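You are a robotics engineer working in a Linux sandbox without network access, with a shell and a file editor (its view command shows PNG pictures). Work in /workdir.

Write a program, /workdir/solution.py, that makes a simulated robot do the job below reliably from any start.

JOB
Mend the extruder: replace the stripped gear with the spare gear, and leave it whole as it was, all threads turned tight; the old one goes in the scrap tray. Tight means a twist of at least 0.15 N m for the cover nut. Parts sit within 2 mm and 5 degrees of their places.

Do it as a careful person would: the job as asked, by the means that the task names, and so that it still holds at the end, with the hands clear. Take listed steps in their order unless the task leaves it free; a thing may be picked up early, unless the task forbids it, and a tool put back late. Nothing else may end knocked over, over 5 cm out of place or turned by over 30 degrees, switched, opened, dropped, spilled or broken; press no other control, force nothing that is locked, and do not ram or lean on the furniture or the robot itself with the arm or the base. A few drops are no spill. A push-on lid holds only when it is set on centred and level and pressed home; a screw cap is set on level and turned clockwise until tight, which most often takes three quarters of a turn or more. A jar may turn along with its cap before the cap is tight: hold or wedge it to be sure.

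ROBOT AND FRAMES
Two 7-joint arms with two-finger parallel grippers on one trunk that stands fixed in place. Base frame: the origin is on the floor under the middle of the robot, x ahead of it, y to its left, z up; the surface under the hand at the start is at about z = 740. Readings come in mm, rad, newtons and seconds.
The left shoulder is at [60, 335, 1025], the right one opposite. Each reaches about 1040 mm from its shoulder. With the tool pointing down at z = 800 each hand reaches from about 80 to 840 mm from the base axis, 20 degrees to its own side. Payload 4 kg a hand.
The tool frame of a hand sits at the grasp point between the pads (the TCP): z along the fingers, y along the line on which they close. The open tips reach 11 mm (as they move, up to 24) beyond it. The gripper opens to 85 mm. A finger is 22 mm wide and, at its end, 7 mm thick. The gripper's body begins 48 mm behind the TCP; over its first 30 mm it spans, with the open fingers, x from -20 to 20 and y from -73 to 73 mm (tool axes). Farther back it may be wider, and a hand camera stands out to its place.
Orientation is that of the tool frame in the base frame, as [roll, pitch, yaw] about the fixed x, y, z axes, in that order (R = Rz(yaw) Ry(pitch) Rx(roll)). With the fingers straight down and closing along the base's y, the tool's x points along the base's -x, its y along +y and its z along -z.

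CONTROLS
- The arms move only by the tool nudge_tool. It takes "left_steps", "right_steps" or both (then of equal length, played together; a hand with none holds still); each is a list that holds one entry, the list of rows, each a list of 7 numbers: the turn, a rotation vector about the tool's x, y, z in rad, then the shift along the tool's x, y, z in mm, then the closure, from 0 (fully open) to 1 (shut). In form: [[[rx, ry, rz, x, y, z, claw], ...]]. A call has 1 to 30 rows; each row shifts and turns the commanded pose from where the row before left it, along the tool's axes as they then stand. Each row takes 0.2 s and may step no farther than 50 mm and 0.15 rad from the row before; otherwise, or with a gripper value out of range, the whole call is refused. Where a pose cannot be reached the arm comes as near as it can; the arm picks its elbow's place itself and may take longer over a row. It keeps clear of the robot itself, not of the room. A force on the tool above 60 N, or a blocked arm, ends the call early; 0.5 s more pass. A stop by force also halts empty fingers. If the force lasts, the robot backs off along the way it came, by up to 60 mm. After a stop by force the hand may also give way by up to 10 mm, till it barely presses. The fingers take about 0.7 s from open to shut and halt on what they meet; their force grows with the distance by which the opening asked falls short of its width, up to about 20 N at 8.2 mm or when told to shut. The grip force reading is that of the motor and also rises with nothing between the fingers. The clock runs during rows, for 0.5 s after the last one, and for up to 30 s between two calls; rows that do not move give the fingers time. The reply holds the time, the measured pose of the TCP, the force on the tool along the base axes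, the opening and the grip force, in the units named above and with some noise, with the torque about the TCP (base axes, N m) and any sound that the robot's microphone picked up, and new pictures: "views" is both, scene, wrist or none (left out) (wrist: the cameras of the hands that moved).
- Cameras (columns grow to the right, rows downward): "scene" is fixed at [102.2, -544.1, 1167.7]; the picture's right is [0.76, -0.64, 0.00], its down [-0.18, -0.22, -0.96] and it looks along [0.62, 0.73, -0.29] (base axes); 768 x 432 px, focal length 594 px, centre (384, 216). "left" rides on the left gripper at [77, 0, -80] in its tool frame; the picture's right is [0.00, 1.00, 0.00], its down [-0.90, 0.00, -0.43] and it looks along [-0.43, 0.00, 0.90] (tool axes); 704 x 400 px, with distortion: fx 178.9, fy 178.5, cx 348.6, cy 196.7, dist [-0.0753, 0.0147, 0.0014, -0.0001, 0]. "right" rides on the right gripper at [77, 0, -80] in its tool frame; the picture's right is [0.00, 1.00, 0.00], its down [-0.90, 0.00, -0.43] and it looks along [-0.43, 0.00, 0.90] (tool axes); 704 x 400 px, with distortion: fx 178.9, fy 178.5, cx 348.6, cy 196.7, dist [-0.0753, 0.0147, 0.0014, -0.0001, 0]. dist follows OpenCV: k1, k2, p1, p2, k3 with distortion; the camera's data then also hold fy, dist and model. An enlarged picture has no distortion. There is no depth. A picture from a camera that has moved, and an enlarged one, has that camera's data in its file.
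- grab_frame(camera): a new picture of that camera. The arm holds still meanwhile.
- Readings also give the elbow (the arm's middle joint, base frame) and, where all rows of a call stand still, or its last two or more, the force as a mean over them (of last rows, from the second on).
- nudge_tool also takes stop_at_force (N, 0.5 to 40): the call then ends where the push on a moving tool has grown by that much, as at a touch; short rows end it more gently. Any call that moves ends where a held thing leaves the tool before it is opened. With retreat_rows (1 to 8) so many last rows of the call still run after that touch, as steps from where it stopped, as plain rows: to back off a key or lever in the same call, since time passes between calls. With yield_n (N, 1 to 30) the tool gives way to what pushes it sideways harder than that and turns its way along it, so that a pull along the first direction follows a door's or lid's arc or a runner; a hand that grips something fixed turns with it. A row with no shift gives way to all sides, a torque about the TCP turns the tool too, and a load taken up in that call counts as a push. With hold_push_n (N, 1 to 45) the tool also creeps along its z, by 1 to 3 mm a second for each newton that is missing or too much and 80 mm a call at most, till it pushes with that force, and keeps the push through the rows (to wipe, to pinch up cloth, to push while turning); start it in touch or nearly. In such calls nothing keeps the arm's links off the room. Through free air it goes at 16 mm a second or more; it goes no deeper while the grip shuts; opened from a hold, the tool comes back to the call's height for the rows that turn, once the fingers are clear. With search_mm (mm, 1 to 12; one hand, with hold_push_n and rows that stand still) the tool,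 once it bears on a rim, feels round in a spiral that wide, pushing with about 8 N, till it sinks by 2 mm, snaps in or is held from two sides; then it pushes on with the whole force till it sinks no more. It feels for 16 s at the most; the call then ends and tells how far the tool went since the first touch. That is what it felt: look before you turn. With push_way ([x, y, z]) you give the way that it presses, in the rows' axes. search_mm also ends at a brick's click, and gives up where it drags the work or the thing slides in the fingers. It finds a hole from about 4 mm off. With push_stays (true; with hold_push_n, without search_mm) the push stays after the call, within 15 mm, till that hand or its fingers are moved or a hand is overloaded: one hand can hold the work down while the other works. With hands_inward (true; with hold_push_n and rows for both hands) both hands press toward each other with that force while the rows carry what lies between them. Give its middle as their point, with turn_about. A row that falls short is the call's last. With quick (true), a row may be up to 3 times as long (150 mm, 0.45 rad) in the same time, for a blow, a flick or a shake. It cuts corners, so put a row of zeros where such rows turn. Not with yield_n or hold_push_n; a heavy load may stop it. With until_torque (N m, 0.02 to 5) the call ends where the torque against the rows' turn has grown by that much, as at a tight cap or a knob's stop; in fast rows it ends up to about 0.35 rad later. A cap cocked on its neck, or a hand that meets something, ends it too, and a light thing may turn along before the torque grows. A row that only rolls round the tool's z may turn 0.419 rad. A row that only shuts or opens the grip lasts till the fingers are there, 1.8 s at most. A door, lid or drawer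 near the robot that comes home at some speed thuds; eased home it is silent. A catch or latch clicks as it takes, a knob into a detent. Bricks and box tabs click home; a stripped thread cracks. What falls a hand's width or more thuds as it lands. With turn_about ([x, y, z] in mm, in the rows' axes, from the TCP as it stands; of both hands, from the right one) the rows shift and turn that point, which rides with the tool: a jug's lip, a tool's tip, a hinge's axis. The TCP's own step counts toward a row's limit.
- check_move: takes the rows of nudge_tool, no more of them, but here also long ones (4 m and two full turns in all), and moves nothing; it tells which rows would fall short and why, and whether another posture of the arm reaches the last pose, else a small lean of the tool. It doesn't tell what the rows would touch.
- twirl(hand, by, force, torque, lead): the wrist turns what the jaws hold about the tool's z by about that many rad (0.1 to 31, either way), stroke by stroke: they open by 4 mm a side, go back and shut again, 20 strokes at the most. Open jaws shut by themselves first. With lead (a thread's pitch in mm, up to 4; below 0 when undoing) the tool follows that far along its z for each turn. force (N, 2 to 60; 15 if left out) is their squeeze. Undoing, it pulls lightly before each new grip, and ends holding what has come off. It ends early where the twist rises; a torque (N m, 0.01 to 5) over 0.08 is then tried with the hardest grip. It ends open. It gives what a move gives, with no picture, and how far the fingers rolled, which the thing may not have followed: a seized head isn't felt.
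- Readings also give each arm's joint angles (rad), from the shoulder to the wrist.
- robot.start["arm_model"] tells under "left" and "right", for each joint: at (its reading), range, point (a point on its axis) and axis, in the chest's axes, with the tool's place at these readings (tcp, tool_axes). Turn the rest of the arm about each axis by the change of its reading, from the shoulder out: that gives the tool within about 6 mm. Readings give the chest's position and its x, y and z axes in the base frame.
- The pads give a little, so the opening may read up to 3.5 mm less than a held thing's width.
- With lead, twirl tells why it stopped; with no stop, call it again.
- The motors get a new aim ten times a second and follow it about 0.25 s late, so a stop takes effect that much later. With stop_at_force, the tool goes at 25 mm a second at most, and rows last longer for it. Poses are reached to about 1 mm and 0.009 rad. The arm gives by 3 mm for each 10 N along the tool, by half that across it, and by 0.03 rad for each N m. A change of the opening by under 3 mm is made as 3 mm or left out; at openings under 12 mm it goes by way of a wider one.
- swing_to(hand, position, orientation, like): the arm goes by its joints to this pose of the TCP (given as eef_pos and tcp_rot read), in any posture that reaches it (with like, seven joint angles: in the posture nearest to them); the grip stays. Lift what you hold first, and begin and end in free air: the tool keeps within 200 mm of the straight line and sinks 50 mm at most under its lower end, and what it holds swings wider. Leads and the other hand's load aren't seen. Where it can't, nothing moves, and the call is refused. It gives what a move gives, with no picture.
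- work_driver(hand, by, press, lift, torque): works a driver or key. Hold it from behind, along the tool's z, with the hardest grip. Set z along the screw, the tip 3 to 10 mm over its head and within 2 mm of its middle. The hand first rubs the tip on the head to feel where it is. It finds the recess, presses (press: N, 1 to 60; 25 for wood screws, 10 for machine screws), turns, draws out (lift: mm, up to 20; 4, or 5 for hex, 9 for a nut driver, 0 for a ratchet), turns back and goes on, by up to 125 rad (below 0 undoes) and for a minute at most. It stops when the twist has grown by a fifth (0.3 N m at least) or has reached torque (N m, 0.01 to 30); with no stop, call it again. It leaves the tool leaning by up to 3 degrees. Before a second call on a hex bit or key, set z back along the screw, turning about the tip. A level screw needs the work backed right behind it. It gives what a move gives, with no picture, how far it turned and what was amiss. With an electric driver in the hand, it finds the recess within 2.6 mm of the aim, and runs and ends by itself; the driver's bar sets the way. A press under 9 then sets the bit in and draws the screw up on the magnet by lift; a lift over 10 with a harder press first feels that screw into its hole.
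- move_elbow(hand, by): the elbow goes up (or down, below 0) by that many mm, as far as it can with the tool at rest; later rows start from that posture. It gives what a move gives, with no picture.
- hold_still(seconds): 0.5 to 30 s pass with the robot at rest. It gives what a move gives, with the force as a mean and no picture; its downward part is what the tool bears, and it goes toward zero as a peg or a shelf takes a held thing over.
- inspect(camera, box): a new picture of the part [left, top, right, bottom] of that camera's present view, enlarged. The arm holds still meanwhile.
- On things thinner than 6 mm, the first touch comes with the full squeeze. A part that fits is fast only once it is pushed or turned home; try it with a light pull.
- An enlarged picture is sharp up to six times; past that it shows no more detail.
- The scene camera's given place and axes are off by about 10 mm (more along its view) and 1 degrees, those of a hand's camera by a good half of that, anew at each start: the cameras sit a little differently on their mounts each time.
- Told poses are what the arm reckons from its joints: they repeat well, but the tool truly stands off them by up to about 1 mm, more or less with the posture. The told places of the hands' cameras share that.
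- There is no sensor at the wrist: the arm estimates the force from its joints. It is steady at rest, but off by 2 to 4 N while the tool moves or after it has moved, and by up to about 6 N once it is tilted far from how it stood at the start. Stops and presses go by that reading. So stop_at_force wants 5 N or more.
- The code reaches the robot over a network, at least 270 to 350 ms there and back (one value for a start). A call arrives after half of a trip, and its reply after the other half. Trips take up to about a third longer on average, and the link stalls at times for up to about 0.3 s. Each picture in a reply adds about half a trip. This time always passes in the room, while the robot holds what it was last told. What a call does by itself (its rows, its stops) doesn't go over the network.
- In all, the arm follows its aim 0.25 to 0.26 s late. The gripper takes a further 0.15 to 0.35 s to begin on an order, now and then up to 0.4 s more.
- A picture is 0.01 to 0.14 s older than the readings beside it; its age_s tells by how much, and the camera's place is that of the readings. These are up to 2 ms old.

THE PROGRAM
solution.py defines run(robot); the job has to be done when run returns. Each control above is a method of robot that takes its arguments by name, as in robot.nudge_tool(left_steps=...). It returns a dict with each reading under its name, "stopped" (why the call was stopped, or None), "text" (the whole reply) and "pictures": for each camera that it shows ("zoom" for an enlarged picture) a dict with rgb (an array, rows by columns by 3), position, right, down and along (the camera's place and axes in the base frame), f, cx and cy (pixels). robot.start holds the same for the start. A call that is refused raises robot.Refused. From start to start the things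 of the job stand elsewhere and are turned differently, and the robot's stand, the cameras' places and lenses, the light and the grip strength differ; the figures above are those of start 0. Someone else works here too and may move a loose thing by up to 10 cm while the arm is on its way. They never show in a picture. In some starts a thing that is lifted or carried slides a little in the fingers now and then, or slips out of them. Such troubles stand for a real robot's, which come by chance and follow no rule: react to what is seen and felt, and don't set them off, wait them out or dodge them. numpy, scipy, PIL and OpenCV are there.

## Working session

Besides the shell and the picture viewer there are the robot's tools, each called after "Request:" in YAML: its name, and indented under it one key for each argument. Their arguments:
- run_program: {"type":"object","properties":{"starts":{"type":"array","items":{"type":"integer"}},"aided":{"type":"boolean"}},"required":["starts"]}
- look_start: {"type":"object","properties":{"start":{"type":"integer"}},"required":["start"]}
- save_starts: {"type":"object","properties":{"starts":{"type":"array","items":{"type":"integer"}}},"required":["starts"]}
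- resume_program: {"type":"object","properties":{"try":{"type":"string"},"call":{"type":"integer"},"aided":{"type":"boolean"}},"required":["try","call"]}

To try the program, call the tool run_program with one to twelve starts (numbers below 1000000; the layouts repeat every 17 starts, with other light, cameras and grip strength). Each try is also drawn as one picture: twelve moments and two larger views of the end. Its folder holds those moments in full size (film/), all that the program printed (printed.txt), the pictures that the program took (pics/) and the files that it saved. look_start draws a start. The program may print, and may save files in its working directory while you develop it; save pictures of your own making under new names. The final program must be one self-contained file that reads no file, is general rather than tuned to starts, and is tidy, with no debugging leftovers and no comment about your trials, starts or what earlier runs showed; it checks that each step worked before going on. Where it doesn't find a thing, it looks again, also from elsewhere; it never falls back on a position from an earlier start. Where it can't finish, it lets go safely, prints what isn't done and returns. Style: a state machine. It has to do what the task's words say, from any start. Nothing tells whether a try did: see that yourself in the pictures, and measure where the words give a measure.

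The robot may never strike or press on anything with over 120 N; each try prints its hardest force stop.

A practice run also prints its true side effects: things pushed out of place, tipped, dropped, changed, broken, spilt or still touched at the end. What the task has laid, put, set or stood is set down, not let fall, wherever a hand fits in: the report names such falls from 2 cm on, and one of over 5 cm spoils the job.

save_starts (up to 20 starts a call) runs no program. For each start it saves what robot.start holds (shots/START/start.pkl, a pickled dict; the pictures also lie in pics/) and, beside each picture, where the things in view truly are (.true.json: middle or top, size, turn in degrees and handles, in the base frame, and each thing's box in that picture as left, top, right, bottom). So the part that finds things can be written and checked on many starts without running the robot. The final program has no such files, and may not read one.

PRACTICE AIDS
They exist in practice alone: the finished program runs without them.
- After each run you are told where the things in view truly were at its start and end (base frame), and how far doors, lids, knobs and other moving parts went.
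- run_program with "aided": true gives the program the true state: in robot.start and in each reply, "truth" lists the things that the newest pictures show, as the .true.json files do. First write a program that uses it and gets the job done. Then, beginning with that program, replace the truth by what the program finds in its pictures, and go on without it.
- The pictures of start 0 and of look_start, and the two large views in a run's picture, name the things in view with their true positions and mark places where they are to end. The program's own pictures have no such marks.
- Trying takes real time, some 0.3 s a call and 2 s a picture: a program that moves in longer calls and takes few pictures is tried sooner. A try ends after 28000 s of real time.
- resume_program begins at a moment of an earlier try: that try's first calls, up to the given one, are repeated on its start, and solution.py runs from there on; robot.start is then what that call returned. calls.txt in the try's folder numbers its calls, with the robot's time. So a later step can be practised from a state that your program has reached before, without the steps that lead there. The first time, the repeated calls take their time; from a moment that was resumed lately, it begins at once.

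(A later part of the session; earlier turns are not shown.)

```bash
cd /workdir/dev; wc -l main.py; sed -n 1,420p main.py
```

```text
1595 main.py
"""Mend the extruder: swap the stripped gear for the spare and close it up again.

Lengths are in mm and angles in rad; a pose is a 4 x 4 matrix.  Parts are found by
their colour in wide views and then measured by fitting their outlines to enlarged
pictures of the hand cameras, which are first calibrated on the hands' own fingers.
"""
from contextlib import suppress
from functools import lru_cache
from itertools import chain, combinations, islice, permutations, product

import cv2
import numpy as np
from numpy import pi
from numpy.linalg import inv, norm
from scipy.ndimage import median_filter
from scipy.spatial.transform import Rotation

X, Y, Z = np.eye(3)

TABLE_Z = 740.0       # first guess; the extruder's measured height replaces it
HEADROOM = 120        # what is this high over the table clears the extruder
REACH = 724           # from the shoulder to the wrist
WRIST = 309           # from the wrist to the tool's centre
PAD_DEPTH = 18        # from the tool's centre to the part of the pads that grips
CAMERA = (77, 0, -80)     # in the tool's frame
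TILTS = (-0.55, 0.85)     # how far the hand can tilt near the table
PITCH = 0.8           # of the studs' thread
THREAD = 4.8          # how far a nut runs down until it sits
RIB = pi / 6          # from one rib of a nut to the next
EMPTY = 1             # shut fingers that are nearer than this hold nothing
SLIM = 9              # no part is thinner than this where it can be held well
FIRM = 17             # N; pads that squeeze a nut this hard slip only above 0.15 N m
DRAG = 8              # N; the push with which the fingertips draw the cover along
TRIES = 8             # setbacks in a row at which the job is given up


class Setback(Exception):
    """A step did not work out; the state that it belongs to may be tried again."""


# ------------------------------------------------------------------ poses

def frame(position=(0, 0, 0), turn=(0, 0, 0)):
    """The pose at a position, turned by a rotation vector or matrix."""
    turn = np.asarray(turn, float)
    pose = np.eye(4)
    pose[:3, :3] = turn if turn.ndim == 2 else Rotation.from_rotvec(turn).as_matrix()
    pose[:3, 3] = position
    return pose


def apply(pose, points):
    return np.asarray(points, float) @ pose[:3, :3].T + pose[:3, 3]


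def spin(angle):
    return frame(turn=Z * angle)


def aligned(axis, position=(0, 0, 0)):
    """A pose whose z lies along an axis."""
    return frame(position, Rotation.align_vectors([axis / norm(axis)], [Z])[0].as_matrix())


def raised(pose, height):
    return frame(Z * height) @ pose


def wrapped(angle):
    return (angle + pi) % (2 * pi) - pi


def yaw_of(pose):
    return np.arctan2(-pose[0, 1], pose[1, 1])


def lean_of(pose):
    return np.arccos(min(1.0, abs(pose[2, 2])))


def upright(pose, z):
    return frame([*pose[:2, 3], z], Z * yaw_of(pose))


def gap(first, second):
    """The level distance between two poses."""
    return norm(first[:2, 3] - second[:2, 3])


def off_way(point, start, end):
    """The level distance of a point from a straight way; for arrays of either, many distances."""
    way, offset = (end - start)[..., :2], (point - start)[..., :2]
    share = (offset * way).sum(-1, keepdims=True) / ((way * way).sum(-1, keepdims=True) + 1e-9)
    return norm(offset - share.clip(0, 1) * way, axis=-1)


def pointing_down(position, yaw=0.0, tilt=0.0):
    """A tool pose; at yaw 0 the camera is on the robot's side and a tilt below 0 lowers it."""
    return frame(position, Z * yaw) @ np.diag([-1.0, 1, -1, 1]) @ frame(turn=Y * tilt)


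def spans(x=0, y=0, z=0, roll=0, pitch=0, yaw=0):
    """How far a pose may be off along and about its own axes, as one twist for each way."""
    twists = np.diag([x, y, z, roll, pitch, yaw]).astype(float)
    return twists[twists.any(axis=1)]


def turned(twists, pose):
    """Twists as they read in the frame in which their own has a pose."""
    return twists @ np.kron(np.eye(2), pose[:3, :3].T)


def twisted(pose, twists, points):
    """Where a body's points lie after each of many twists of its pose."""
    turns = pose[:3, :3] @ Rotation.from_rotvec(twists[:, 3:]).as_matrix()
    return points @ turns.transpose(0, 2, 1) + apply(pose, twists[:, :3])[:, None]


# ------------------------------------------------------------------ shapes
# An outline has one row for each edge point: its place, the edge's direction, and
# 1 or -1 if the tint is stronger or weaker on its left, or 0 if either may be so.
# A box is a pair of opposite corners.

def edge(corners, sign, spacing=np.inf, closed=False):
    corners = np.asarray(corners, float)
    rows = []
    for start, end in zip(corners if closed else corners[:-1], np.roll(corners, -1, 0)):
        length = norm(end - start)
        count = max(1, int(length / spacing))
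        rows += [[*(start + (end - start) * (i + 0.5) / count), *((end - start) / length), sign]
                 for i in range(count)]
    return np.array(rows)


def circle(radius, z, count, x=0.0):
    angles = np.arange(count) * 2 * pi / count
    return np.column_stack([x + radius * np.cos(angles), radius * np.sin(angles), np.full(count, z)])


def oblong(length, width, z):
    return np.array([[1, 1, 1], [-1, 1, 1], [-1, -1, 1], [1, -1, 1]]) * [length / 2, width / 2, z]


def silhouette(points, eye, spacing):
    """The outline of a convex body."""
    ahead = (points.mean(0) - eye) / norm(points.mean(0) - eye)
    rays = (points - eye) @ aligned(ahead)[:3, :3]
    hull = cv2.convexHull(np.float32(1000 * rays[:, :2] / rays[:, 2:]), None, True, False)
    return edge(points[hull.ravel()], 1, spacing, closed=True)


def fingertip(width):
    """How far the fingers reach beyond the tool's centre at an opening."""
    return np.sqrt(57.15 ** 2 - (width / 2 - 5.8) ** 2) - 33.55


def pad_outline(width):
    tip, y = fingertip(width), width / 2
    base = tip - 37.5
    lines = [((11, y + 1.6, base + 1), (11, y + 1.6, tip - 6), -1, 1.5),
             ((11, y + 6.6, base + 1), (11, y + 6.6, tip - 15), 1, 1.5),
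             ((11, y + 2.1, base), (11, y + 6.1, base), 1, 0.7),
             ((10.1, y + 0.5, tip - 2.05), (10.1, y + 6.1, tip - 2.05), 0, 0.7),
             ((5, y, tip), (-5, y, tip), -1, 1.5),
             ((-11, y, tip - 6), (-11, y, base + 8), -1, 1.5)]
    return np.vstack([edge(np.array([start, end]) * [1, side, 1], sign * side, spacing)
                      for start, end, sign, spacing in lines for side in (1, -1)])


def hand_boxes(width):
    """Pads, fingers, links and palm in the tool's frame."""
    tip, y = fingertip(width), width / 2
    half = np.array([*([(-x, y + 0.5, tip - 38), (x, y + 6.6, tip + 5 - x)] for x in (5, 8, 11)),
                     [(-7, y + 6.6, tip - 45), (7, y + 14, tip - 7)],
                     [(-21, y - 2, tip - 65), (21, y + 12, tip - 47)],
                     [(-14, y + 6, -78), (14, min(y + 38, 73), tip - 41)],
                     [(-21, 0, -78), (21, y + 12, -48)]])
    return np.sort(np.vstack([half, half * [1, -1, 1]]), axis=1)


@lru_cache(None)
def hand_cloud(width):
    """Points all over the hand, its wrist and its camera."""
    boxes = [*hand_boxes(width), [(-58, -45, -130), (45, 45, -78)], [(45, -24, -130), (108, 24, -70)]]
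    axes = [[np.linspace(low, high, 2 + int((high - low) / 9)) for low, high in zip(*box)] for box in boxes]
    wrist = [circle(60, z, 16) for z in range(-370, -130, 30)]
    return np.vstack([*wrist, *(np.stack(np.meshgrid(*box), -1).reshape(-1, 3) for box in axes)])


def level_tilt(held):
    """The tilt of the hand at which the part that it holds stands upright."""
    return np.arctan2(held[0, 2], -held[2, 2])


def screened(eye, points, pose, boxes):
    """Which points lie behind one of the boxes at a pose, as seen from the eye."""
    eye, points = apply(inv(pose), eye), apply(inv(pose), points)
    hits = (np.asarray(boxes, float)[:, :, None] - eye) / (points - eye + 1e-9)
    enter, leave = hits.min(1).max(-1), hits.max(1).min(-1)
    return ((enter < leave) & (enter > 0) & (enter < 1)).any(0)


# The extruder's frame lies on the table under the cover, with x along the row of
# studs and the gear's seat on its negative side.
STUDS = (-45, 45)
SEAT = -10
EXTRUDER_BOXES = np.array([
    [(-82, -14, 0), (82, 14, 6)],         # feet
    [(-60, -43, 0), (60, 43, 3)],         # base
    [(-57, -33, 0), (57, 33, 57)],        # body and plate
    [(-72, -28, 0), (-57, -12, 56)],      # filament coupling
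    [(-12, -38, 0), (41, -27, 80)],       # idler lever
    [(11, -9, 0), (29, 9, 69)],           # pinion
    *([(x - r, -r, 0), (x + r, r, top)] for x in STUDS for r, top in ((7.5, 80), (2.5, 102)))], float)


class Part:
    """A thing of the job: how it looks, how it is held, and where it is."""
    period = pi / 6      # a turn about its axis that changes nothing
    symmetry = 0.0       # a turn after which it looks the same from afar; 0 if it is round
    ways = (0.0,)        # turns of the grip about its axis that differ
    tilts = (0.0,)       # of the hand about the line on which it closes
    shifts = (0,)        # of the grip from its middle
    swing = TILTS        # how far the hand may tilt to right it
    fit_yaw = 0.0        # how far a fit has to search in yaw
    play = 0.0           # the same when it is held or at home
    sway = 0.15          # how far it may swing between the pads
    drift = 0.5          # how far it may shift before the pads have closed
    plumb = 0.2          # the lean up to which it counts as upright
    steep = 0.25         # the lean from which on it counts as fallen over
    thread = 0.0         # how far over its home it may be and yet be seated

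    def __init__(self, name, home=None):
        self.name = name
        self.home = home      # in the extruder's frame
        self.pose = None      # in the base frame, as last seen
        self.held = None      # in the tool's frame
        self.lost = True      # it has to be looked for
        self.seated = False   # it is at home
        self.done = False

    def grip(self, way, tilt, shift=0):
        """The pose of the part in the tool's frame when it is held well."""
        height = self.grip_z + 6 * abs(np.sin(tilt))
        return inv(pointing_down((shift, 0, height), way, tilt) @ frame(-Z * PAD_DEPTH))

    def bottom(self, pose):
        """The height of its lowest point at a pose."""
        return apply(pose, self.body)[:, 2].min()

    @property
    def radius(self):
        return norm(self.footprint[:, :2], axis=1).max()

    @property
    def patches(self):
        """The areas whose colour gives it away from afar."""
        return [self.footprint]

    @property
    def fallen(self):
        return self.pose is not None and self.pose[2, 2] < np.cos(self.steep)


class Nut(Part):
    """Its frame lies in the middle of the knurled head."""
    tint = (0.5, 0.5, -1.0)
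    footprint = circle(11, 0, 24)
    boxes = np.array([[(-11, -11, -9.5), (11, 11, 4.6)]])
    stand, thread = 9.5, THREAD
    tilts = (0.0, -0.2, -0.35, 0.2, 0.35)
    width, opening, grip_z = 22, 38, -1.5
    sway = 0.02
    drum = np.vstack([circle(11.17, z, 48) for z in (4.55, -4.55)])
    body = np.vstack([drum, circle(7, -9.5, 24)])
    waist = 0.0

    @classmethod
    def outline(cls, eye):
        rows = [silhouette(cls.body, eye, 1.3)]
        if eye[2] > 0.2 * norm(eye):
            rows.append(edge(circle(3, 4.5, 16), -1, closed=True))
        elif eye[2] < -0.2 * norm(eye):
            rows += [edge(circle(7, -9.5, 24), 0, closed=True), edge(circle(3, -9.5, 12), 0, closed=True)]
        return np.vstack(rows)

    @staticmethod
    def likeness(red, green, blue):
        return (np.minimum(0.9 * red, green) - blue) / (red + 0.1) * 2 - 0.2


class Gear(Part):
    footprint = circle(23, 0, 36)
    boxes = np.array([[(-24, -24, -10), (24, 24, -1)], [(-7, -7, -19), (7, 7, 19)]])
    stand = 19
    period, fit_yaw, play = pi / 15, pi / 28, pi / 28
    tilts = (0.0, -0.12, -0.24, -0.36, -0.5, 0.12, 0.24, 0.36, 0.5)
    grip_z, drift, steep = 5.5, 4, 0.55
    drum = np.vstack([circle(22.7, z, 36) for z in (-1.25, -10)])
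    body = np.vstack([drum, circle(2.5, 19, 6), circle(3, -19, 6)])
    waist = -5.6

    @property
    def width(self):
        """It is held by its hub, or by its rim if it has fallen over."""
        return 46.5 if self.fallen else 14

    @property
    def opening(self):
        return 66 if self.fallen else 28

    @staticmethod
    @lru_cache(None)
    def face(upper):
        flanks = np.array([[(21.1, -1.6, 0), (23.65, -0.6, 0)], [(23.65, 0.6, 0), (21.1, 1.6, 0)]])
        flanks[..., 2] = -1.25 if upper else -10
        rows = [edge(apply(spin(k * pi / 15), flank), 1 if upper else -1, 0.8) for k in range(30) for flank in flanks]
        rings = ((6.9, 11.6, 40), (2.25, 20, 16)) if upper else ((3.2, -19.5, 32),)
        return np.vstack([*rows, *(edge(circle(*ring), 0, closed=True) for ring in rings)])

    def outline(self, eye):
        return self.face(eye[2] > self.waist)


class SpareGear(Gear):
    tint = (0.5, 0.4, 0.1)

    @staticmethod
    def likeness(red, green, blue):
        return np.minimum(5 * (green - 0.98), 2 - abs(red / (blue + 0.01) - 1.17) / 0.06)


class OldGear(Gear):
    tint = (0.1, 0.9, -1.0)

    @staticmethod
    def likeness(red, green, blue):
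        shares = np.array([green, blue]) / (red + 0.01)
        return 1.5 - np.hypot((shares[0] - 0.68) / 0.12, (shares[1] - 0.42) / 0.2)


class Cover(Part):
    tint = (0.4, 0.4, 0.2)
    footprint = oblong(112, 32, 0)
    boxes = np.array([[(-56, -16, -5), (56, 16, 5)]])
    body = np.array(list(product(np.linspace(-56, 56, 9), (-16, 16), (-5, 5))))
    holes = ((STUDS[0], 3), (SEAT, 3.5), (STUDS[1], 3))
    patches = [circle(1.5, 0, 8, x) for x, _ in holes]
    stand = 5
    period, symmetry, fit_yaw, play = 2 * pi, 2 * pi, 0.15, 0.02
    ways, tilts, shifts = (0.0, pi), (0.0, -0.2, 0.2), (0, -25, 25)
    swing, plumb, steep = (-0.55, 1.3), 0.06, 2.5
    width, opening, grip_z = 32, 41, 1.5

    @classmethod
    def outline(cls, eye):
        half = cls.boxes[0, 1]
        facing = np.sign(eye) * (abs(eye) - half > 0.15 * norm(eye))
        rows = [edge([(middle - along) * half, (middle + along) * half], 0, 3)
                for middle in np.array(list(product((-1, 0, 1), repeat=3))) for along in [middle == 0]
                if along.sum() == 1 and (middle * facing > 0).any()]
        if abs(eye[2]) > 0.5 * norm(eye):
            rows += [edge(circle(r, 5 * facing[2], 30, x), -facing[2], closed=True) for x, r in cls.holes]
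            if eye[2] > 0:
                rows.append(edge(circle(6.5, 5, 48, SEAT), 1, closed=True))
        return np.vstack(rows)

    @staticmethod
    def shows_bearing(view, pose):
        """Tells whether the ring round the middle hole is there, as it is on the upper face alone."""
        rings = np.array([apply(pose, circle(radius, 5, 48, SEAT)) for radius in (5.2, 7.8)])
        inner, outer = sample(view.rgb.mean(2), view.pixels(rings))
        return view.shows(rings).all() and abs(np.median(inner / (outer + 1e-6)) - 1) > 0.045

    @staticmethod
    def likeness(red, green, blue):
        """It has the table's colour, but its holes are dots that are darker than all round them."""
        round_about = cv2.erode(green, np.pad(np.zeros((5, 5), np.uint8), 1, constant_values=1))
        return cv2.dilate(2.3 - 2.5 * green / (round_about + 0.02), np.ones((3, 3)))


class CoverEdge(Part):
    """The narrow face of the cover when it stands on edge: a light bar between two shadows."""
    footprint = oblong(112, 10, 0)
    patches = [oblong(30, 8, 0) + X * x for x in (-38, 0, 38)]
    symmetry = pi

    @staticmethod
    def likeness(red, green, blue):
        return 8 * cv2.morphologyEx(np.min([red, green, blue], 0), cv2.MORPH_TOPHAT, np.ones((9, 9)))


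class Tray(Part):
    """Its frame lies in the middle of the rim."""
    tint = (1.0, -0.5, -0.5)
    footprint = oblong(100, 100, 0)
    boxes = np.array([[(-50, -50, -18), (50, 50, -14)],
                      *([(x, -50, -18), (x + 5, 50, 0)] for x in (-50, 45)),
                      *([(-50, y, -18), (50, y + 5, 0)] for y in (-50, 45))])
    stand = 18
    symmetry, fit_yaw = pi / 2, 0.15
    floor = -14

    @staticmethod
    def outline(eye):
        rim, foot = oblong(100, 100, -1), oblong(98, 98, -16)
        sides = []
        for k in range(4):
            near = np.cross(rim[(k + 1) % 4] - rim[k], Z) @ (eye - rim[k]) > 0.07 * 100 * eye[2]
            start, end = (foot if near else rim)[[k, (k + 1) % 4]]
            sides.append(edge([0.85 * start + 0.15 * end, 0.15 * start + 0.85 * end], 1, 2))
        return np.vstack(sides)

    @staticmethod
    def likeness(red, green, blue):
        return (red - 1.8 * np.maximum(green, blue)) / (red + 0.1) * 4


class NutPair(Part):
    """Both nuts on their studs: the mark by which the extruder is found."""
```

```bash
cd /workdir/dev; cat mk.sh; cat x6.py; cat dbg.py | head -120; ls ../runs | tail -30
```

```text
#!/bin/sh
# usage: mk.sh [experiment.py|-] [run call]
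cd /workdir; cat dev/main.py dev/dbg.py > solution.py
[ -n "$1" ] && [ "$1" != "-" ] && cat dev/$1 >> solution.py
[ -n "$2" ] && python3 -c "
import pickle,base64,zlib
s=pickle.load(open('runs/$2/dbg.pkl','rb'))['snaps'][$3]
print('CKPT =',base64.b64encode(zlib.compress(s)))" >> solution.py
python3 -m py_compile solution.py; rm -rf __pycache__
def experiment(job, state):
    arm = job.arms[1]; job.active = arm
    nut = next(n for n in job.nuts if n.seated)
    nut.seated = False
    arm.claw, arm.load, nut.held = 1.0, nut, nut.grip(0.0, 0.0)
    try:
        job.park(arm)
    except Setback as e:
        print(e); job.setbacks += 1
        job.let_go()
    job.run('unscrew')


# ------------------------------------------------------------------ debugging
import sys, time, pickle, traceback
np.set_printoptions(precision=1, suppress=True, linewidth=200)
_LOG = open('log.txt', 'w'); _N = [0]; _TRUTH = {}; _VIEWS = []
def log(*a):
    print(*a, file=_LOG, flush=True)
def pstr(p):
    return 'None' if p is None else '%s y%.1f l%.1f' % (p[:3, 3].round(1), np.degrees(yaw_of(p)), np.degrees(lean_of(p)))
def _stack():
    f = sys._getframe(2); out = []
    while f:
        n = f.f_code.co_name
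        if n == 'run': break
        if not n.startswith(('_', '<')) and n not in ('play', 'call', 'state', 'experiment') and n not in out[-1:]: out.append(n)
        f = f.f_back
    return '>'.join(out[::-1])
_call0 = Link.call
def _call(self, control, **k):
    _N[0] += 1
    r = _call0(self, control, **k)
    h = k.get('hand') or k.get('camera') or ('left' if 'left_steps' in k else 'right' if 'right_steps' in k else None)
    if control in ('inspect', 'grab_frame'):
        for t in r.get('truth') or []:
            if 'centre' in t and any(n in t['name'] for n in ('nut', 'gear', 'cover', 'tray')) and 'stand' not in t['name']:
                key = (t['name'], tuple(np.round(t['centre'], 0)), round(t['yaw']), round(t['tilt']))
                if key not in _TRUTH:
                    _TRUTH[key] = 1
                    log('      TRUTH', t['name'], t['centre'], 'yaw', t['yaw'], 'tilt', t['tilt'])
        self.truth = r.get('truth') or []
    elif h:
        opts = {a: b for a, b in k.items() if not a.endswith('steps') and a != 'hand'}
        log('%d t%.0f %s %s %s' % (_N[0], r['clock'], h[0], _stack(), opts or ''), r[h + '_eef_pos'], 'y%.2f' % wrapped(r[h + '_tcp_rot'][2] + pi), 'F', r[h + '_contact_force'], 'Tz', r[h + '_ft_torque'][2], 'w', r[h + '_width'], r[h + '_gripper_force'], r['stopped'] or '',
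            ' | '.join(l for l in r['text'].split('\n') if not l.startswith(('left_', 'right_', 'chest', 'clock')))[:260] if control == 'twirl' or 'search_mm' in k or 'sound' in r['text'] or 'heard' in r['text'] else '')
    return r
Link.call = _call
_look0 = Arm.look
def _look(self, *a, **k):
    v = _look0(self, *a, **k); v.n = _N[0]; v.truth = self.link.truth; v.hand = self.name
    _VIEWS.append(dict(n=v.n, tool=v.tool, mount=self.mount, width=v.width, f=v.focal, c=v.centre, hand=self.name, where=_stack(), truth=v.truth, site=self.site,
                       load=self.load and (self.load.name, self.load.held)))
    return v
Arm.look = _look
_fit0 = fit_part; _HELD = []
def fit_part(views, part, guess, leeway):
    f = _fit0(views, part, guess, leeway)
    if 'fit_anyhow' in _stack() or _stack().endswith('examine>fit_freely'): return f
    if _stack().endswith('fit_held'):
        _HELD.append((views, part, guess, leeway, f))
        if len(_HELD) == 12:
            _logfit(*_HELD[0], 'steady'); _logfit(*max(_HELD[1:], key=lambda h: h[4].quality), 'slid'); _HELD.clear()
        return f
    return _logfit(views, part, guess, leeway, f, _stack().split('>')[-1])
_any0 = fit_anyhow
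def fit_anyhow(view, part, point, depth):
    fits = _any0(view, part, point, depth); f = max(fits, key=lambda f: f.quality); _logfit([view], part, f.guess, f.leeway, f, 'anyhow'); return fits
_ex0 = Bench.examine
def _ex(self, part, point):
    ok = _ex0(self, part, point); log('   EXAMINE', part.name, ok, pstr(part.pose), 'up %.2f' % part.pose[2, 2] if ok else ''); return ok
Bench.examine = _ex
_sn0 = Job.see_nut
def _sn(self, arm, nut):
    h, r = _sn0(self, arm, nut); log('   NUT height %.1f ribs %.1f' % (h, np.degrees(r) / 12)); return h, r
Job.see_nut = _sn
def _logfit(views, part, guess, leeway, f, where):
    p = f.pose
    v = views[-1]; names = {'cover': 'extruder cover', 'extruder': 'extruder cover'}
    c = [t for t in v.truth if t['name'] == names.get(part.name, part.name) and 'centre' in t]
    err = ''
    if c:
        t = min(c, key=lambda t: norm(np.array(t['centre']) - p[:3, 3]))
        dz = {'cover nut': 2.5, 'scrap tray': 9, 'extruder': 14.5}.get(part.name, 0)
        err = 'err %s tyaw %.1f ttilt %.1f' % ((p[:3, 3] - t['centre'] - Z * dz).round(1), t['yaw'], t['tilt'])
    log('   %d FIT %s %s q%.2f' % (v.n, where, part.name, f.quality), pstr(p), 'moved', (p[:3, 3] - guess[:3, 3]).round(1), err)
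    for d in _VIEWS:
        if d['n'] == v.n: d.setdefault('fits', []).append((part.name, guess, leeway, p, f.quality))
    return f
_spots0 = Plan.spots
def _spots(self, view, part, *a):
    s = _spots0(self, view, part, *a); log('   %d SPOTS' % view.n, part.name, [p[:2, 3].round().astype(int).tolist() for p in s]); return s
Plan.spots = _spots
_init0 = Setback.__init__
def _init(self, m): log('!!! SETBACK', m); Exception.__init__(self, m)
Setback.__init__ = _init
CKPT = None
_SNAPS = {}
def _snap(job, name):
    plain = lambda o, skip=(): {k: v for k, v in o.__dict__.items() if k not in skip}
    ix = lambda p: None if p is None else job.parts.index(p)
    return pickle.dumps(dict(state=name, n=_N[0], site=job.site, table_z=job.table_z, active=job.active and job.active.name,
        bare=np.packbits(job.plan.bare), backdrop=np.uint8(job.plan.backdrop.clip(0, 255)), parts=[plain(p) for p in job.parts],
        arms=[dict(claw=a.claw, site=a.site, mount=a.mount, load=ix(a.load), lens={k: v for k, v in a.lens.items() if k != 'rgb'}) for a in job.arms]))
def _restore(robot, snap):
    import types
    s = pickle.loads(snap); start = dict(robot.start)
    start['pictures'] = {n: dict(a['lens'], rgb=np.zeros((400, 704, 3), np.uint8)) for n, a in zip(('left', 'right'), s['arms'])}
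    if 'left_eef_pos' not in start: start.update(robot.hold_still(seconds=0.5), pictures=start['pictures'])
    job = Job(types.SimpleNamespace(start=start)); job.link.robot = robot
    job.site, job.table_z = s['site'], s['table_z']
    job.plan.bare = np.unpackbits(s['bare'])[:job.plan.bare.size].reshape(job.plan.SHAPE) > 0; job.plan.backdrop = s['backdrop'].astype(float)
    for p, d in zip(sorted(job.parts, key=lambda p: p.name), sorted(s['parts'], key=lambda d: d['name'])): p.__dict__.update(d)
    for a, d in zip(job.arms, s['arms']):
        a.claw, a.site, a.mount, a.load = d['claw'], d['site'], d['mount'], None if d['load'] is None else job.parts[d['load']]
        if a.name == s['active']: job.active = a
    _N[0] = s['n']
    return job, s['state']
def _watch(job, name):
    fn = getattr(job, name)
    def state():
        job.next = name; _SNAPS[_N[0]] = _snap(job, name); log('=== STATE', name, 'after call', _N[0])
        job.next = fn(); return job.next
    setattr(job, name, state)
_rec0 = Job.recover
def recover(self):
    if any(p.lost for p in self.parts): _SNAPS[_N[0]] = _snap(self, getattr(self, 'next', 'unscrew')); log('=== RECOVER after call', _N[0])
    _rec0(self)
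Job.recover = recover
def experiment(job, state):
    job.run(state)
033_start37
033_start38
033_start39
034_start37
035_start37
036_start37
037_start40
037_start41
037_start42
037_start43
037_start44
037_start45
037_start46
037_start47
037_start48
037_start49
037_start50
037_start51
038_start52
038_start53
038_start54
038_start55
038_start56
038_start57
038_start58
038_start59
038_start60
038_start61
038_start62
038_start63
```

```bash
cd /workdir/dev; sed -n 420,830p main.py
```

```text
    """Both nuts on their studs: the mark by which the extruder is found."""
    tint = Nut.tint
    footprint = oblong(112, 22, 0)
    fit_yaw = 0.15

    @staticmethod
    def outline(eye):
        return np.vstack([silhouette(Nut.drum + X * x, eye, 1.3) for x in STUDS])


# ------------------------------------------------------------------ pictures

def sample(image, pixels):
    pixels = pixels.astype(np.float32)
    return cv2.remap(image, pixels[..., 0], pixels[..., 1], cv2.INTER_LINEAR)


class View:
    """An enlarged picture of a hand camera, with the hand as it stood."""

    def __init__(self, picture, tool, mount, width):
        self.rgb = np.asarray(picture['rgb'], np.float32)
        self.focal = picture['f']
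        self.centre = np.array([picture['cx'], picture['cy']])
        self.tool, self.camera, self.width = tool, tool @ mount, width
        self.screens = [(tool, hand_boxes(width))]
        self._slopes = {}

    def pixels(self, points):
        local = apply(inv(self.camera), points)
        return local[..., :2] / np.maximum(local[..., 2:], 1) * self.focal + self.centre

    def shows(self, points):
        pixels = self.pixels(points)
        seen = ((pixels > 3) & (pixels < np.array(self.rgb.shape[1::-1]) - 4)).all(-1)
        for pose, boxes in self.screens:
            seen[seen] = ~screened(self.camera[:3, 3], points[seen], pose, boxes)
        return seen

    def contrast(self, tint, blur, pixels, normals, signs):
        """The step of a tint across edges, in units of what grain and shading may cause."""
        if (tint, blur) not in self._slopes:
            image = cv2.GaussianBlur(self.rgb @ np.float32(tint), (0, 0), blur)
            slopes = np.dstack([cv2.Sobel(image, -1, 1, 0), cv2.Sobel(image, -1, 0, 1)]) * (blur + 0.6) / 3.2
            noise = 2 * np.median(norm(slopes, axis=2)) + 0.04 * np.median(self.rgb)
            self._slopes[tint, blur] = slopes / noise
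        steps = (sample(self._slopes[tint, blur], pixels) * normals).sum(-1)
        return np.where(signs == 0, abs(steps), steps * signs)

    def bare_table(self, points):
        """Which of these points on the table lie in its largest stretch without an edge."""
        image = np.log(cv2.GaussianBlur(self.rgb, (0, 0), 1.3) + 10)
        slopes = np.hypot(cv2.Sobel(image, -1, 1, 0), cv2.Sobel(image, -1, 0, 1)).mean(-1) / 8
        calm = np.uint8(slopes < max(0.008, 3.5 * np.percentile(slopes, 35)))
        labels = cv2.connectedComponents(cv2.erode(calm, np.ones((3, 3))), connectivity=4)[1]
        pixels = self.pixels(points).astype(np.float32)
        labels = cv2.remap(np.float32(labels), pixels[..., 0], pixels[..., 1], cv2.INTER_NEAREST).astype(int)
        labels *= self.shows(points)
        return labels == 1 + np.bincount(labels.ravel(), minlength=2)[1:].argmax()


class Fit:
    """Fits an outline to pictures: a random search within the leeway, then least squares."""

    def __init__(self, views, outline, tint, guess, leeway, search=1):
        self.views, self.outline, self.tint, self.guess, self.leeway = views, outline, tint, guess, leeway
        self.amounts = np.zeros(len(leeway))
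        self.quality = self.score = 0.0
        if search:
            self._search(search)
        for reach in (4, 3, 2.5, 2, 2, 2):
            self._refine(reach)

    @property
    def pose(self):
        twist = self.amounts @ self.leeway
        return self.guess @ frame(twist[:3], twist[3:])

    def _edges(self):
        """For each view the edge points that it shows, with their pixels, rates and normals."""
        pose = self.pose
        nudged = np.vstack([self.amounts, self.amounts + 0.01 * np.eye(len(self.amounts))])
        for view in self.views:
            whole = self.outline(apply(inv(pose), view.camera[:3, 3]), view)
            rows = whole[view.shows(apply(pose, whole[:, :3]))]
            if len(rows) > 0.25 * len(whole):
                pixels = view.pixels(twisted(self.guess, nudged @ self.leeway, rows[:, :3]))
                along = view.pixels(apply(pose, rows[:, :3] + 0.1 * rows[:, 3:6])) - pixels[0]
                normals = along[:, ::-1] * [1, -1] / (norm(along, axis=1, keepdims=True) + 1e-9)
                yield view, rows, pixels[0], 100 * (pixels[1:] - pixels[0]), normals

    def _search(self, coarseness):
        random = np.random.default_rng(0)
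        tries = random.uniform(-1, 1, (4000, len(self.amounts)))
        for blur in np.array([4, 2.5, 1.5]) * coarseness:
            scores, pace = np.zeros(len(tries)), np.full(len(self.amounts), 1e-6)
            for view, rows, _, rates, normals in self._edges():
                some = slice(None, None, 1 + len(rows) // 250)
                pixels = view.pixels(twisted(self.guess, tries @ self.leeway, rows[some, :3]))
                steps = view.contrast(self.tint, blur, pixels, normals[some], rows[some, 6])
                scores += (steps / (1 + abs(steps))).mean(1)
                pace = np.maximum(pace, norm(rates, axis=2).mean(1))
            best = tries[np.argsort(-scores)[:25]]
            self.amounts, self.score = best[0], scores.max() / len(self.views)
            tries = np.repeat(best, 60, 0)
            tries = (tries + random.normal(size=tries.shape) * np.minimum(blur / pace, 0.4)).clip(-1.1, 1.1)
            tries[::60] = best

    def _refine(self, reach):
        offsets = np.arange(-reach - 0.5, reach + 0.6, 0.5)
        found = []
        for view, rows, pixels, rates, normals in self._edges():
            steps = view.contrast(self.tint, 1, pixels + offsets[:, None, None] * normals, normals, rows[:, 6])
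            top = steps.argmax(0)
            inner = top.clip(1, len(offsets) - 2)
            before, peak, after = (steps[inner + k, np.arange(len(top))] for k in (-1, 0, 1))
            misses = offsets[inner] + 0.25 * (top == inner) * (before - after) / (before - 2 * peak + after - 1e-6)
            weights = (top == inner) * peak.clip(0) ** 2 / (1 + peak ** 2)
            found.append(np.column_stack([misses, weights, (rates * normals).sum(-1).T]))
        if not found:
            self.quality = 0.0
            return
        found = np.vstack(found)
        misses, weights, rates = found[:, 0], found[:, 1], found[:, 2:]
        step = np.zeros(len(self.amounts))
        for _ in range(4):
            pull = rates.T * weights / (1 + (2.5 * (misses - rates @ step) / reach) ** 2)
            step = np.linalg.solve(pull @ rates + 4 * np.eye(len(step)), pull @ misses - 4 * self.amounts)
        self.amounts = self.amounts + step
        self.quality = float(np.mean((weights > 0.3) / (1 + ((misses - rates @ step) / 1.5) ** 2)))


def fit_part(views, part, guess, leeway):
    """The better of two fits of a part: one from a search and one straight from the guess."""
    fits = [Fit(views, lambda eye, view: part.outline(eye), part.tint, guess, leeway, search) for search in (1, 0)]
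    return max(fits, key=lambda fit: fit.quality)


def fit_freely(view, part, guess, across, along, tilt, yaw=0):
    """Fits a part with a leeway across and along the line of sight, and in its attitude."""
    sight = aligned(guess[:3, 3] - view.camera[:3, 3])
    leeway = [turned(spans(across, across, along), inv(guess) @ sight), spans(0, 0, 0, tilt, tilt, part.play + yaw)]
    return fit_part([view], part, guess, np.vstack(leeway))


def fit_anyhow(view, part, point, depth):
    """The likeliest ways in which a nut or gear may lie near the line of sight to a point."""
    sight = aligned(view.camera[:3, 3] - point, point)
    drums, fits = [], []
    for slant, count in ((0, 1), (0.45, 5), (0.9, 9), (1.35, 11)):
        for heading in np.arange(count) * 2 * pi / count:
            guess = sight @ spin(heading) @ frame(turn=Y * slant) @ frame(-Z * part.waist)
            leeway = np.vstack([turned(spans(11, 11, depth), inv(guess) @ sight), spans(roll=0.3, pitch=0.3)])
            drums.append(Fit([view], lambda eye, _: silhouette(part.drum, eye, 3), part.tint, guess, leeway, 2))
    for drum in sorted(drums, key=lambda fit: -fit.score):
        if len(fits) < 6 and all(abs(drum.pose[:3, 2] @ fit.guess[:3, 2]) < 0.97 for fit in fits):
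            for guess in (drum.pose, drum.pose @ frame(2 * Z * part.waist, X * pi)):
                fits.append(fit_freely(view, part, guess, 1.5, 12, 0.15))
    return fits


def rib_phase(view, pose):
    """Where a nut's ribs stand, from the ripple of its far rim; one rib to the next counts as a full turn."""
    eye = apply(inv(pose), view.camera[:3, 3])
    angles = np.arctan2(-eye[1], -eye[0]) + np.linspace(-2.5, 2.5, 100) * RIB
    radii = np.linspace(10, 12.4, 25)
    points = np.dstack([np.outer(radii, np.cos(angles)), np.outer(radii, np.sin(angles)), np.full((25, 100), 4.5)])
    tints = sample(cv2.GaussianBlur(view.rgb @ np.float32(Nut.tint), (0, 0), 0.8), view.pixels(apply(pose, points)))
    drops = (tints[:-1] - tints[1:]).clip(0) ** 3 + 1e-6
    rim = radii[:-1] @ drops / drops.sum(0)
    weights = np.minimum(1, drops.sum(0) / np.percentile(drops.sum(0), 75))
    ripple = (rim - median_filter(rim, 21, mode='reflect')).clip(-0.15, 0.15)
    return np.angle(weights * ripple @ np.exp(2j * pi * angles / RIB))


class Plan:
    """A map of the table in front of the robot."""
    CELL = 2.0
    CORNER = np.array([220.0, -520.0])
    SHAPE = (380, 520)

    def __init__(self):
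        self.bare = np.zeros(self.SHAPE, bool)
        self.backdrop = np.zeros(self.SHAPE)      # how high things may stand

    def points(self, z):
        cells = np.moveaxis(np.indices(self.SHAPE), 0, -1)
        return np.dstack([self.CORNER + self.CELL * cells, np.full(self.SHAPE, z)])

    def at(self, image, points):
        cells = np.rint((points[..., :2] - self.CORNER) / self.CELL).astype(int).clip(0, np.array(self.SHAPE) - 1)
        return image[cells[..., 0], cells[..., 1]]

    def depth(self, mask):
        """How far each cell lies inside a mask."""
        return cv2.distanceTransform(np.uint8(mask), cv2.DIST_L2, 5) * self.CELL

    def chart(self, view, table_z):
        """Enters where a view shows bare table, taking no heed of specks and thin lines."""
        points = self.points(table_z)
        bare = self.depth(self.depth(~view.bare_table(points)) < 5) >= 5
        self.bare = np.where(self.depth(view.shows(points)) > 8, bare, self.bare)
        self.bare[[0, -1]] = self.bare[:, [0, -1]] = False

    def admit(self, part):
        """Where a part lies on the table, nothing else does, and the backdrop begins no nearer."""
        beyond = norm((self.points(0) - part.pose[:3, 3])[..., :2], axis=2) - part.footprint[:, 1].max()
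        self.bare |= beyond < 12
        self.backdrop = np.minimum(self.backdrop, 2 * beyond.clip(0))

    def find_backdrop(self, front):
        """Wide stretches at the back that are not bare hold things that lean away, like the leaflets."""
        wide = self.depth(self.depth(~self.bare) < 100) < 100
        self.backdrop = 2 * self.depth(wide) * (self.points(0)[..., 0] > front)

    def match(self, image, patch):
        """For each cell, by how much an image is stronger on a patch than round about it."""
        size = int(abs(patch).max() / self.CELL) + 8
        shape = np.zeros((2 * size + 1, 2 * size + 1), np.uint8)
        cv2.fillPoly(shape, [np.int32(np.rint(patch[:, 1::-1] / self.CELL + size))], 1)
        distance = self.depth(shape == 0)
        rim = (distance > 4) & (distance < 12)
        return cv2.filter2D(np.float32(image), -1, shape / shape.sum() - rim / rim.sum())

    def spots(self, view, part, table_z, height):
        """Poses at a height over the table at which a view seems to show a part, the likeliest first."""
        points = self.points(table_z + height)
        bare = view.bare_table(points)
        if not bare.any():
            return []
        colours = sample(view.rgb, view.pixels(points))
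        colours /= np.median(colours[bare], 0)
        like = part.likeness(*np.moveaxis(colours, -1, 0)).clip(0, 1) * view.shows(points)
        yaws = np.arange(0, part.symmetry, 0.05) if part.symmetry else [0.0]
        scores = [np.min([self.match(like, apply(spin(yaw), patch)) for patch in part.patches], 0) for yaw in yaws]
        best, poses = np.max(scores, 0) * (self.backdrop < 50), []
        while best.max() > 0.2 and len(poses) < 5:
            cell = np.unravel_index(best.argmax(), self.SHAPE)
            poses.append(frame(points[cell], Z * yaws[np.argmax(scores, 0)[cell]]))
            best[norm(points - points[cell], axis=2) < 1.5 * part.radius] = 0
        return poses


# ------------------------------------------------------------------ the robot

class Link:
    """The robot's controls and its newest readings."""

    def __init__(self, robot):
        self.robot = robot
        self.readings = robot.start

    def call(self, control, **arguments):
        try:
            reply = getattr(self.robot, control)(**arguments)
        except self.robot.Refused as refusal:
            raise Setback(f'{control} was refused: {refusal}') from refusal
        if 'left_eef_pos' in reply:
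            self.readings = reply
        return reply


class Arm:
    """One arm with its hand and camera.  Each move is reckoned from the measured pose."""

    def __init__(self, link, name):
        self.link, self.name = link, name
        self.side = 1 if name == 'left' else -1
        self.shoulder = np.array([60, 335 * self.side, 1025])
        self.rest = np.array([390, 300 * self.side, 1020])
        self.claw = 0.0
        self.load = None        # the part in the fingers
        self.site = None        # the extruder's pose as this arm sees it
        self.lens = link.readings['pictures'][name]
        axes = np.column_stack([self.lens[axis] for axis in ('right', 'down', 'along')])
        self.mount = inv(self.pose) @ frame(self.lens['position'], Rotation.from_matrix(axes).as_matrix())

    def reading(self, name):
        return self.link.readings[f'{self.name}_{name}']

    @property
    def pose(self):
        return frame(self.reading('eef_pos'), Rotation.from_euler('xyz', self.reading('tcp_rot')).as_matrix())

    def stretch(self, tool):
        return norm(apply(tool, -Z * WRIST) - self.shoulder)

    def intrudes(self, points, margin=0):
        """Which points are too near to where the other hand rests."""
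        return norm(points[..., :2] - self.rest[:2] * [1, -1], axis=-1) < 230 + margin

    def slant(self, tool):
        """How far the hand leans out from the shoulder, and how far to the side."""
        out = (tool[:3, 3] - self.shoulder) * [1, 1, 0]
        return -tool[:3, 2] @ out / norm(out), abs(tool[:3, 2] @ np.cross(Z, out)) / norm(out)

    def winding(self, tool):
        """The yaw of a pose, counted from the near end of the wrist's range toward the far one."""
        return (self.side * yaw_of(tool) + 0.6) % (2 * pi) - 0.6

    def play(self, rows, **options):
        """Plays rows of turn and shift; tells why they were stopped, if they were."""
        rows = [[*map(float, row), self.claw] for row in rows]
        for first in range(0, len(rows), 30):
            reply = self.link.call('nudge_tool', **{f'{self.name}_steps': [rows[first:first + 30]]}, **options)
            self.check_load(reply['stopped'])
            if reply['stopped']:
                return reply['stopped']
        return None

    def check_load(self, stopped=None):
        part = self.load
        if part and (self.reading('width') < EMPTY or 'left the tool' in (stopped or '')):
            part.pose, part.lost, self.load = self.pose @ part.held, True, None
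            raise Setback(f'the {part.name} slipped out of the fingers')

    def rows_to(self, target, step):
        change = inv(self.pose) @ target
        turn = Rotation.from_matrix(change[:3, :3]).as_rotvec()
        count = int(max(1, np.ceil(norm(change[:3, 3]) / step), np.ceil(norm(turn) / 0.14)))
        return [[*(turn / count), *apply(frame(turn=-turn * k / count), change[:3, 3] / count)]
                for k in range(count)]

    def move(self, target, step=35):
        """A straight move through free air."""
        stopped = self.play(self.rows_to(target, step))
        if stopped:
            raise Setback(f'the {self.name} arm was held up: {stopped}')

    def feel(self, target, force=6):
        """A slow straight move that ends at a touch; tells whether it did."""
        return self.play(self.rows_to(target, 3), stop_at_force=force) is not None

    def roll(self, angle, pace=0.4):
        count = int(np.ceil(abs(angle) / pace))
        if self.play([[0, 0, angle / count, 0, 0, 0]] * count):
            raise Setback(f'the {self.name} wrist was held up')

    def wind_to(self, winding, slack=0.01):
        """Rolls the wrist the way that its last joint allows, unless it is near enough."""
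        guess = 2.45 - self.reading('joint angles')[6]
        angle = winding - guess - wrapped(self.winding(self.pose) - guess)
        if abs(angle) > slack:
            if lean_of(self.pose) > 0.55:
                self.move(pointing_down(self.rest, yaw_of(self.pose)))
            self.roll(-self.side * angle)

    def open(self, width):
        self.load = None
        self.claw = float(np.clip((85.2 - width) / 85.5, 0, 1))
        self.play([np.zeros(6)])

    def shut(self):
        self.claw = 1.0
        self.play([np.zeros(6)])

    def twirl(self, angle, **options):
        """Turns a nut; tells how far the fingers rolled and why they stopped."""
        reply = self.link.call('twirl', hand=self.name, by=float(angle), **options)
        gripping = self.reading('gripper_force') > 4
        self.claw = 1.0 if gripping else float(np.clip((85.2 - self.reading('width')) / 85.5, 0, 1))
        return reply['fingers rolled'], reply['stopped'] or ''

    def look(self, point=None, radius=0):
        """An enlarged picture of a ball round a point, or else a wide one."""
        self.link.call('hold_still', seconds=0.5)
        self.check_load()
        size = np.array(self.lens['rgb'].shape[1::-1])
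        middle, half = size * [0.5, 0.34], size * 0.34
        if point is not None:
            local = apply(inv(self.pose @ self.mount), point)
            ray = local[:2] / max(local[2], 1)
            bend = np.polyval([*self.lens['dist'][1::-1], 1], min(ray @ ray, 2))
            half = size / size[1] * np.clip(self.lens['f'] * radius / max(local[2], 1), 34, size[1] / 2 - 1)
            middle = (ray * bend * self.lens['f'] + [self.lens['cx'], self.lens['cy']]).clip(half, size - half)
        box = [int(value) for value in (*(middle - half), *(middle + half))]
        reply = self.link.call('inspect', camera=self.name, box=box)
        return View(reply['pictures']['zoom'], self.pose, self.mount, self.reading('width'))

    def calibrate(self):
        """Finds where the camera truly sits from pictures of the pads at two openings."""
        views = []
        for width, radius in ((86, 44), (25, 27)):
            self.open(width)
            view = self.look(apply(self.pose, Z * (fingertip(width) - 20)), radius)
            view.camera, view.screens = self.mount, []
            views.append(view)
        ahead = self.mount[:3, 3] / norm(self.mount[:3, 3])
        leeway = np.vstack([[*(30 * ahead), 0, 0, 0], [*(20 * np.cross(ahead, Y)), 0, 0, 0],
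                            spans(y=14, roll=0.03, pitch=0.03, yaw=0.03)])

        def fit_pads(guess, search):
            return Fit(views, lambda eye, view: pad_outline(view.width), (1 / 3,) * 3, guess, leeway, search)

        fit = fit_pads(np.eye(4), True)
        for view in views[::-1]:
            fits = {}
            for view.width in view.width + np.linspace(-0.5, 0.5, 11):
                fits[view.width] = fit_pads(fit.pose, False)
            view.width, fit = max(fits.items(), key=lambda item: item[1].quality)
        if fit.quality < 0.7:
            raise Setback(f'the {self.name} camera does not show its fingers clearly')
        self.mount = inv(fit.pose) @ self.mount


# ------------------------------------------------------------------ the job

class Bench:
    """Knows where things are, and finds, fetches and places them."""

    def __init__(self, robot):
```

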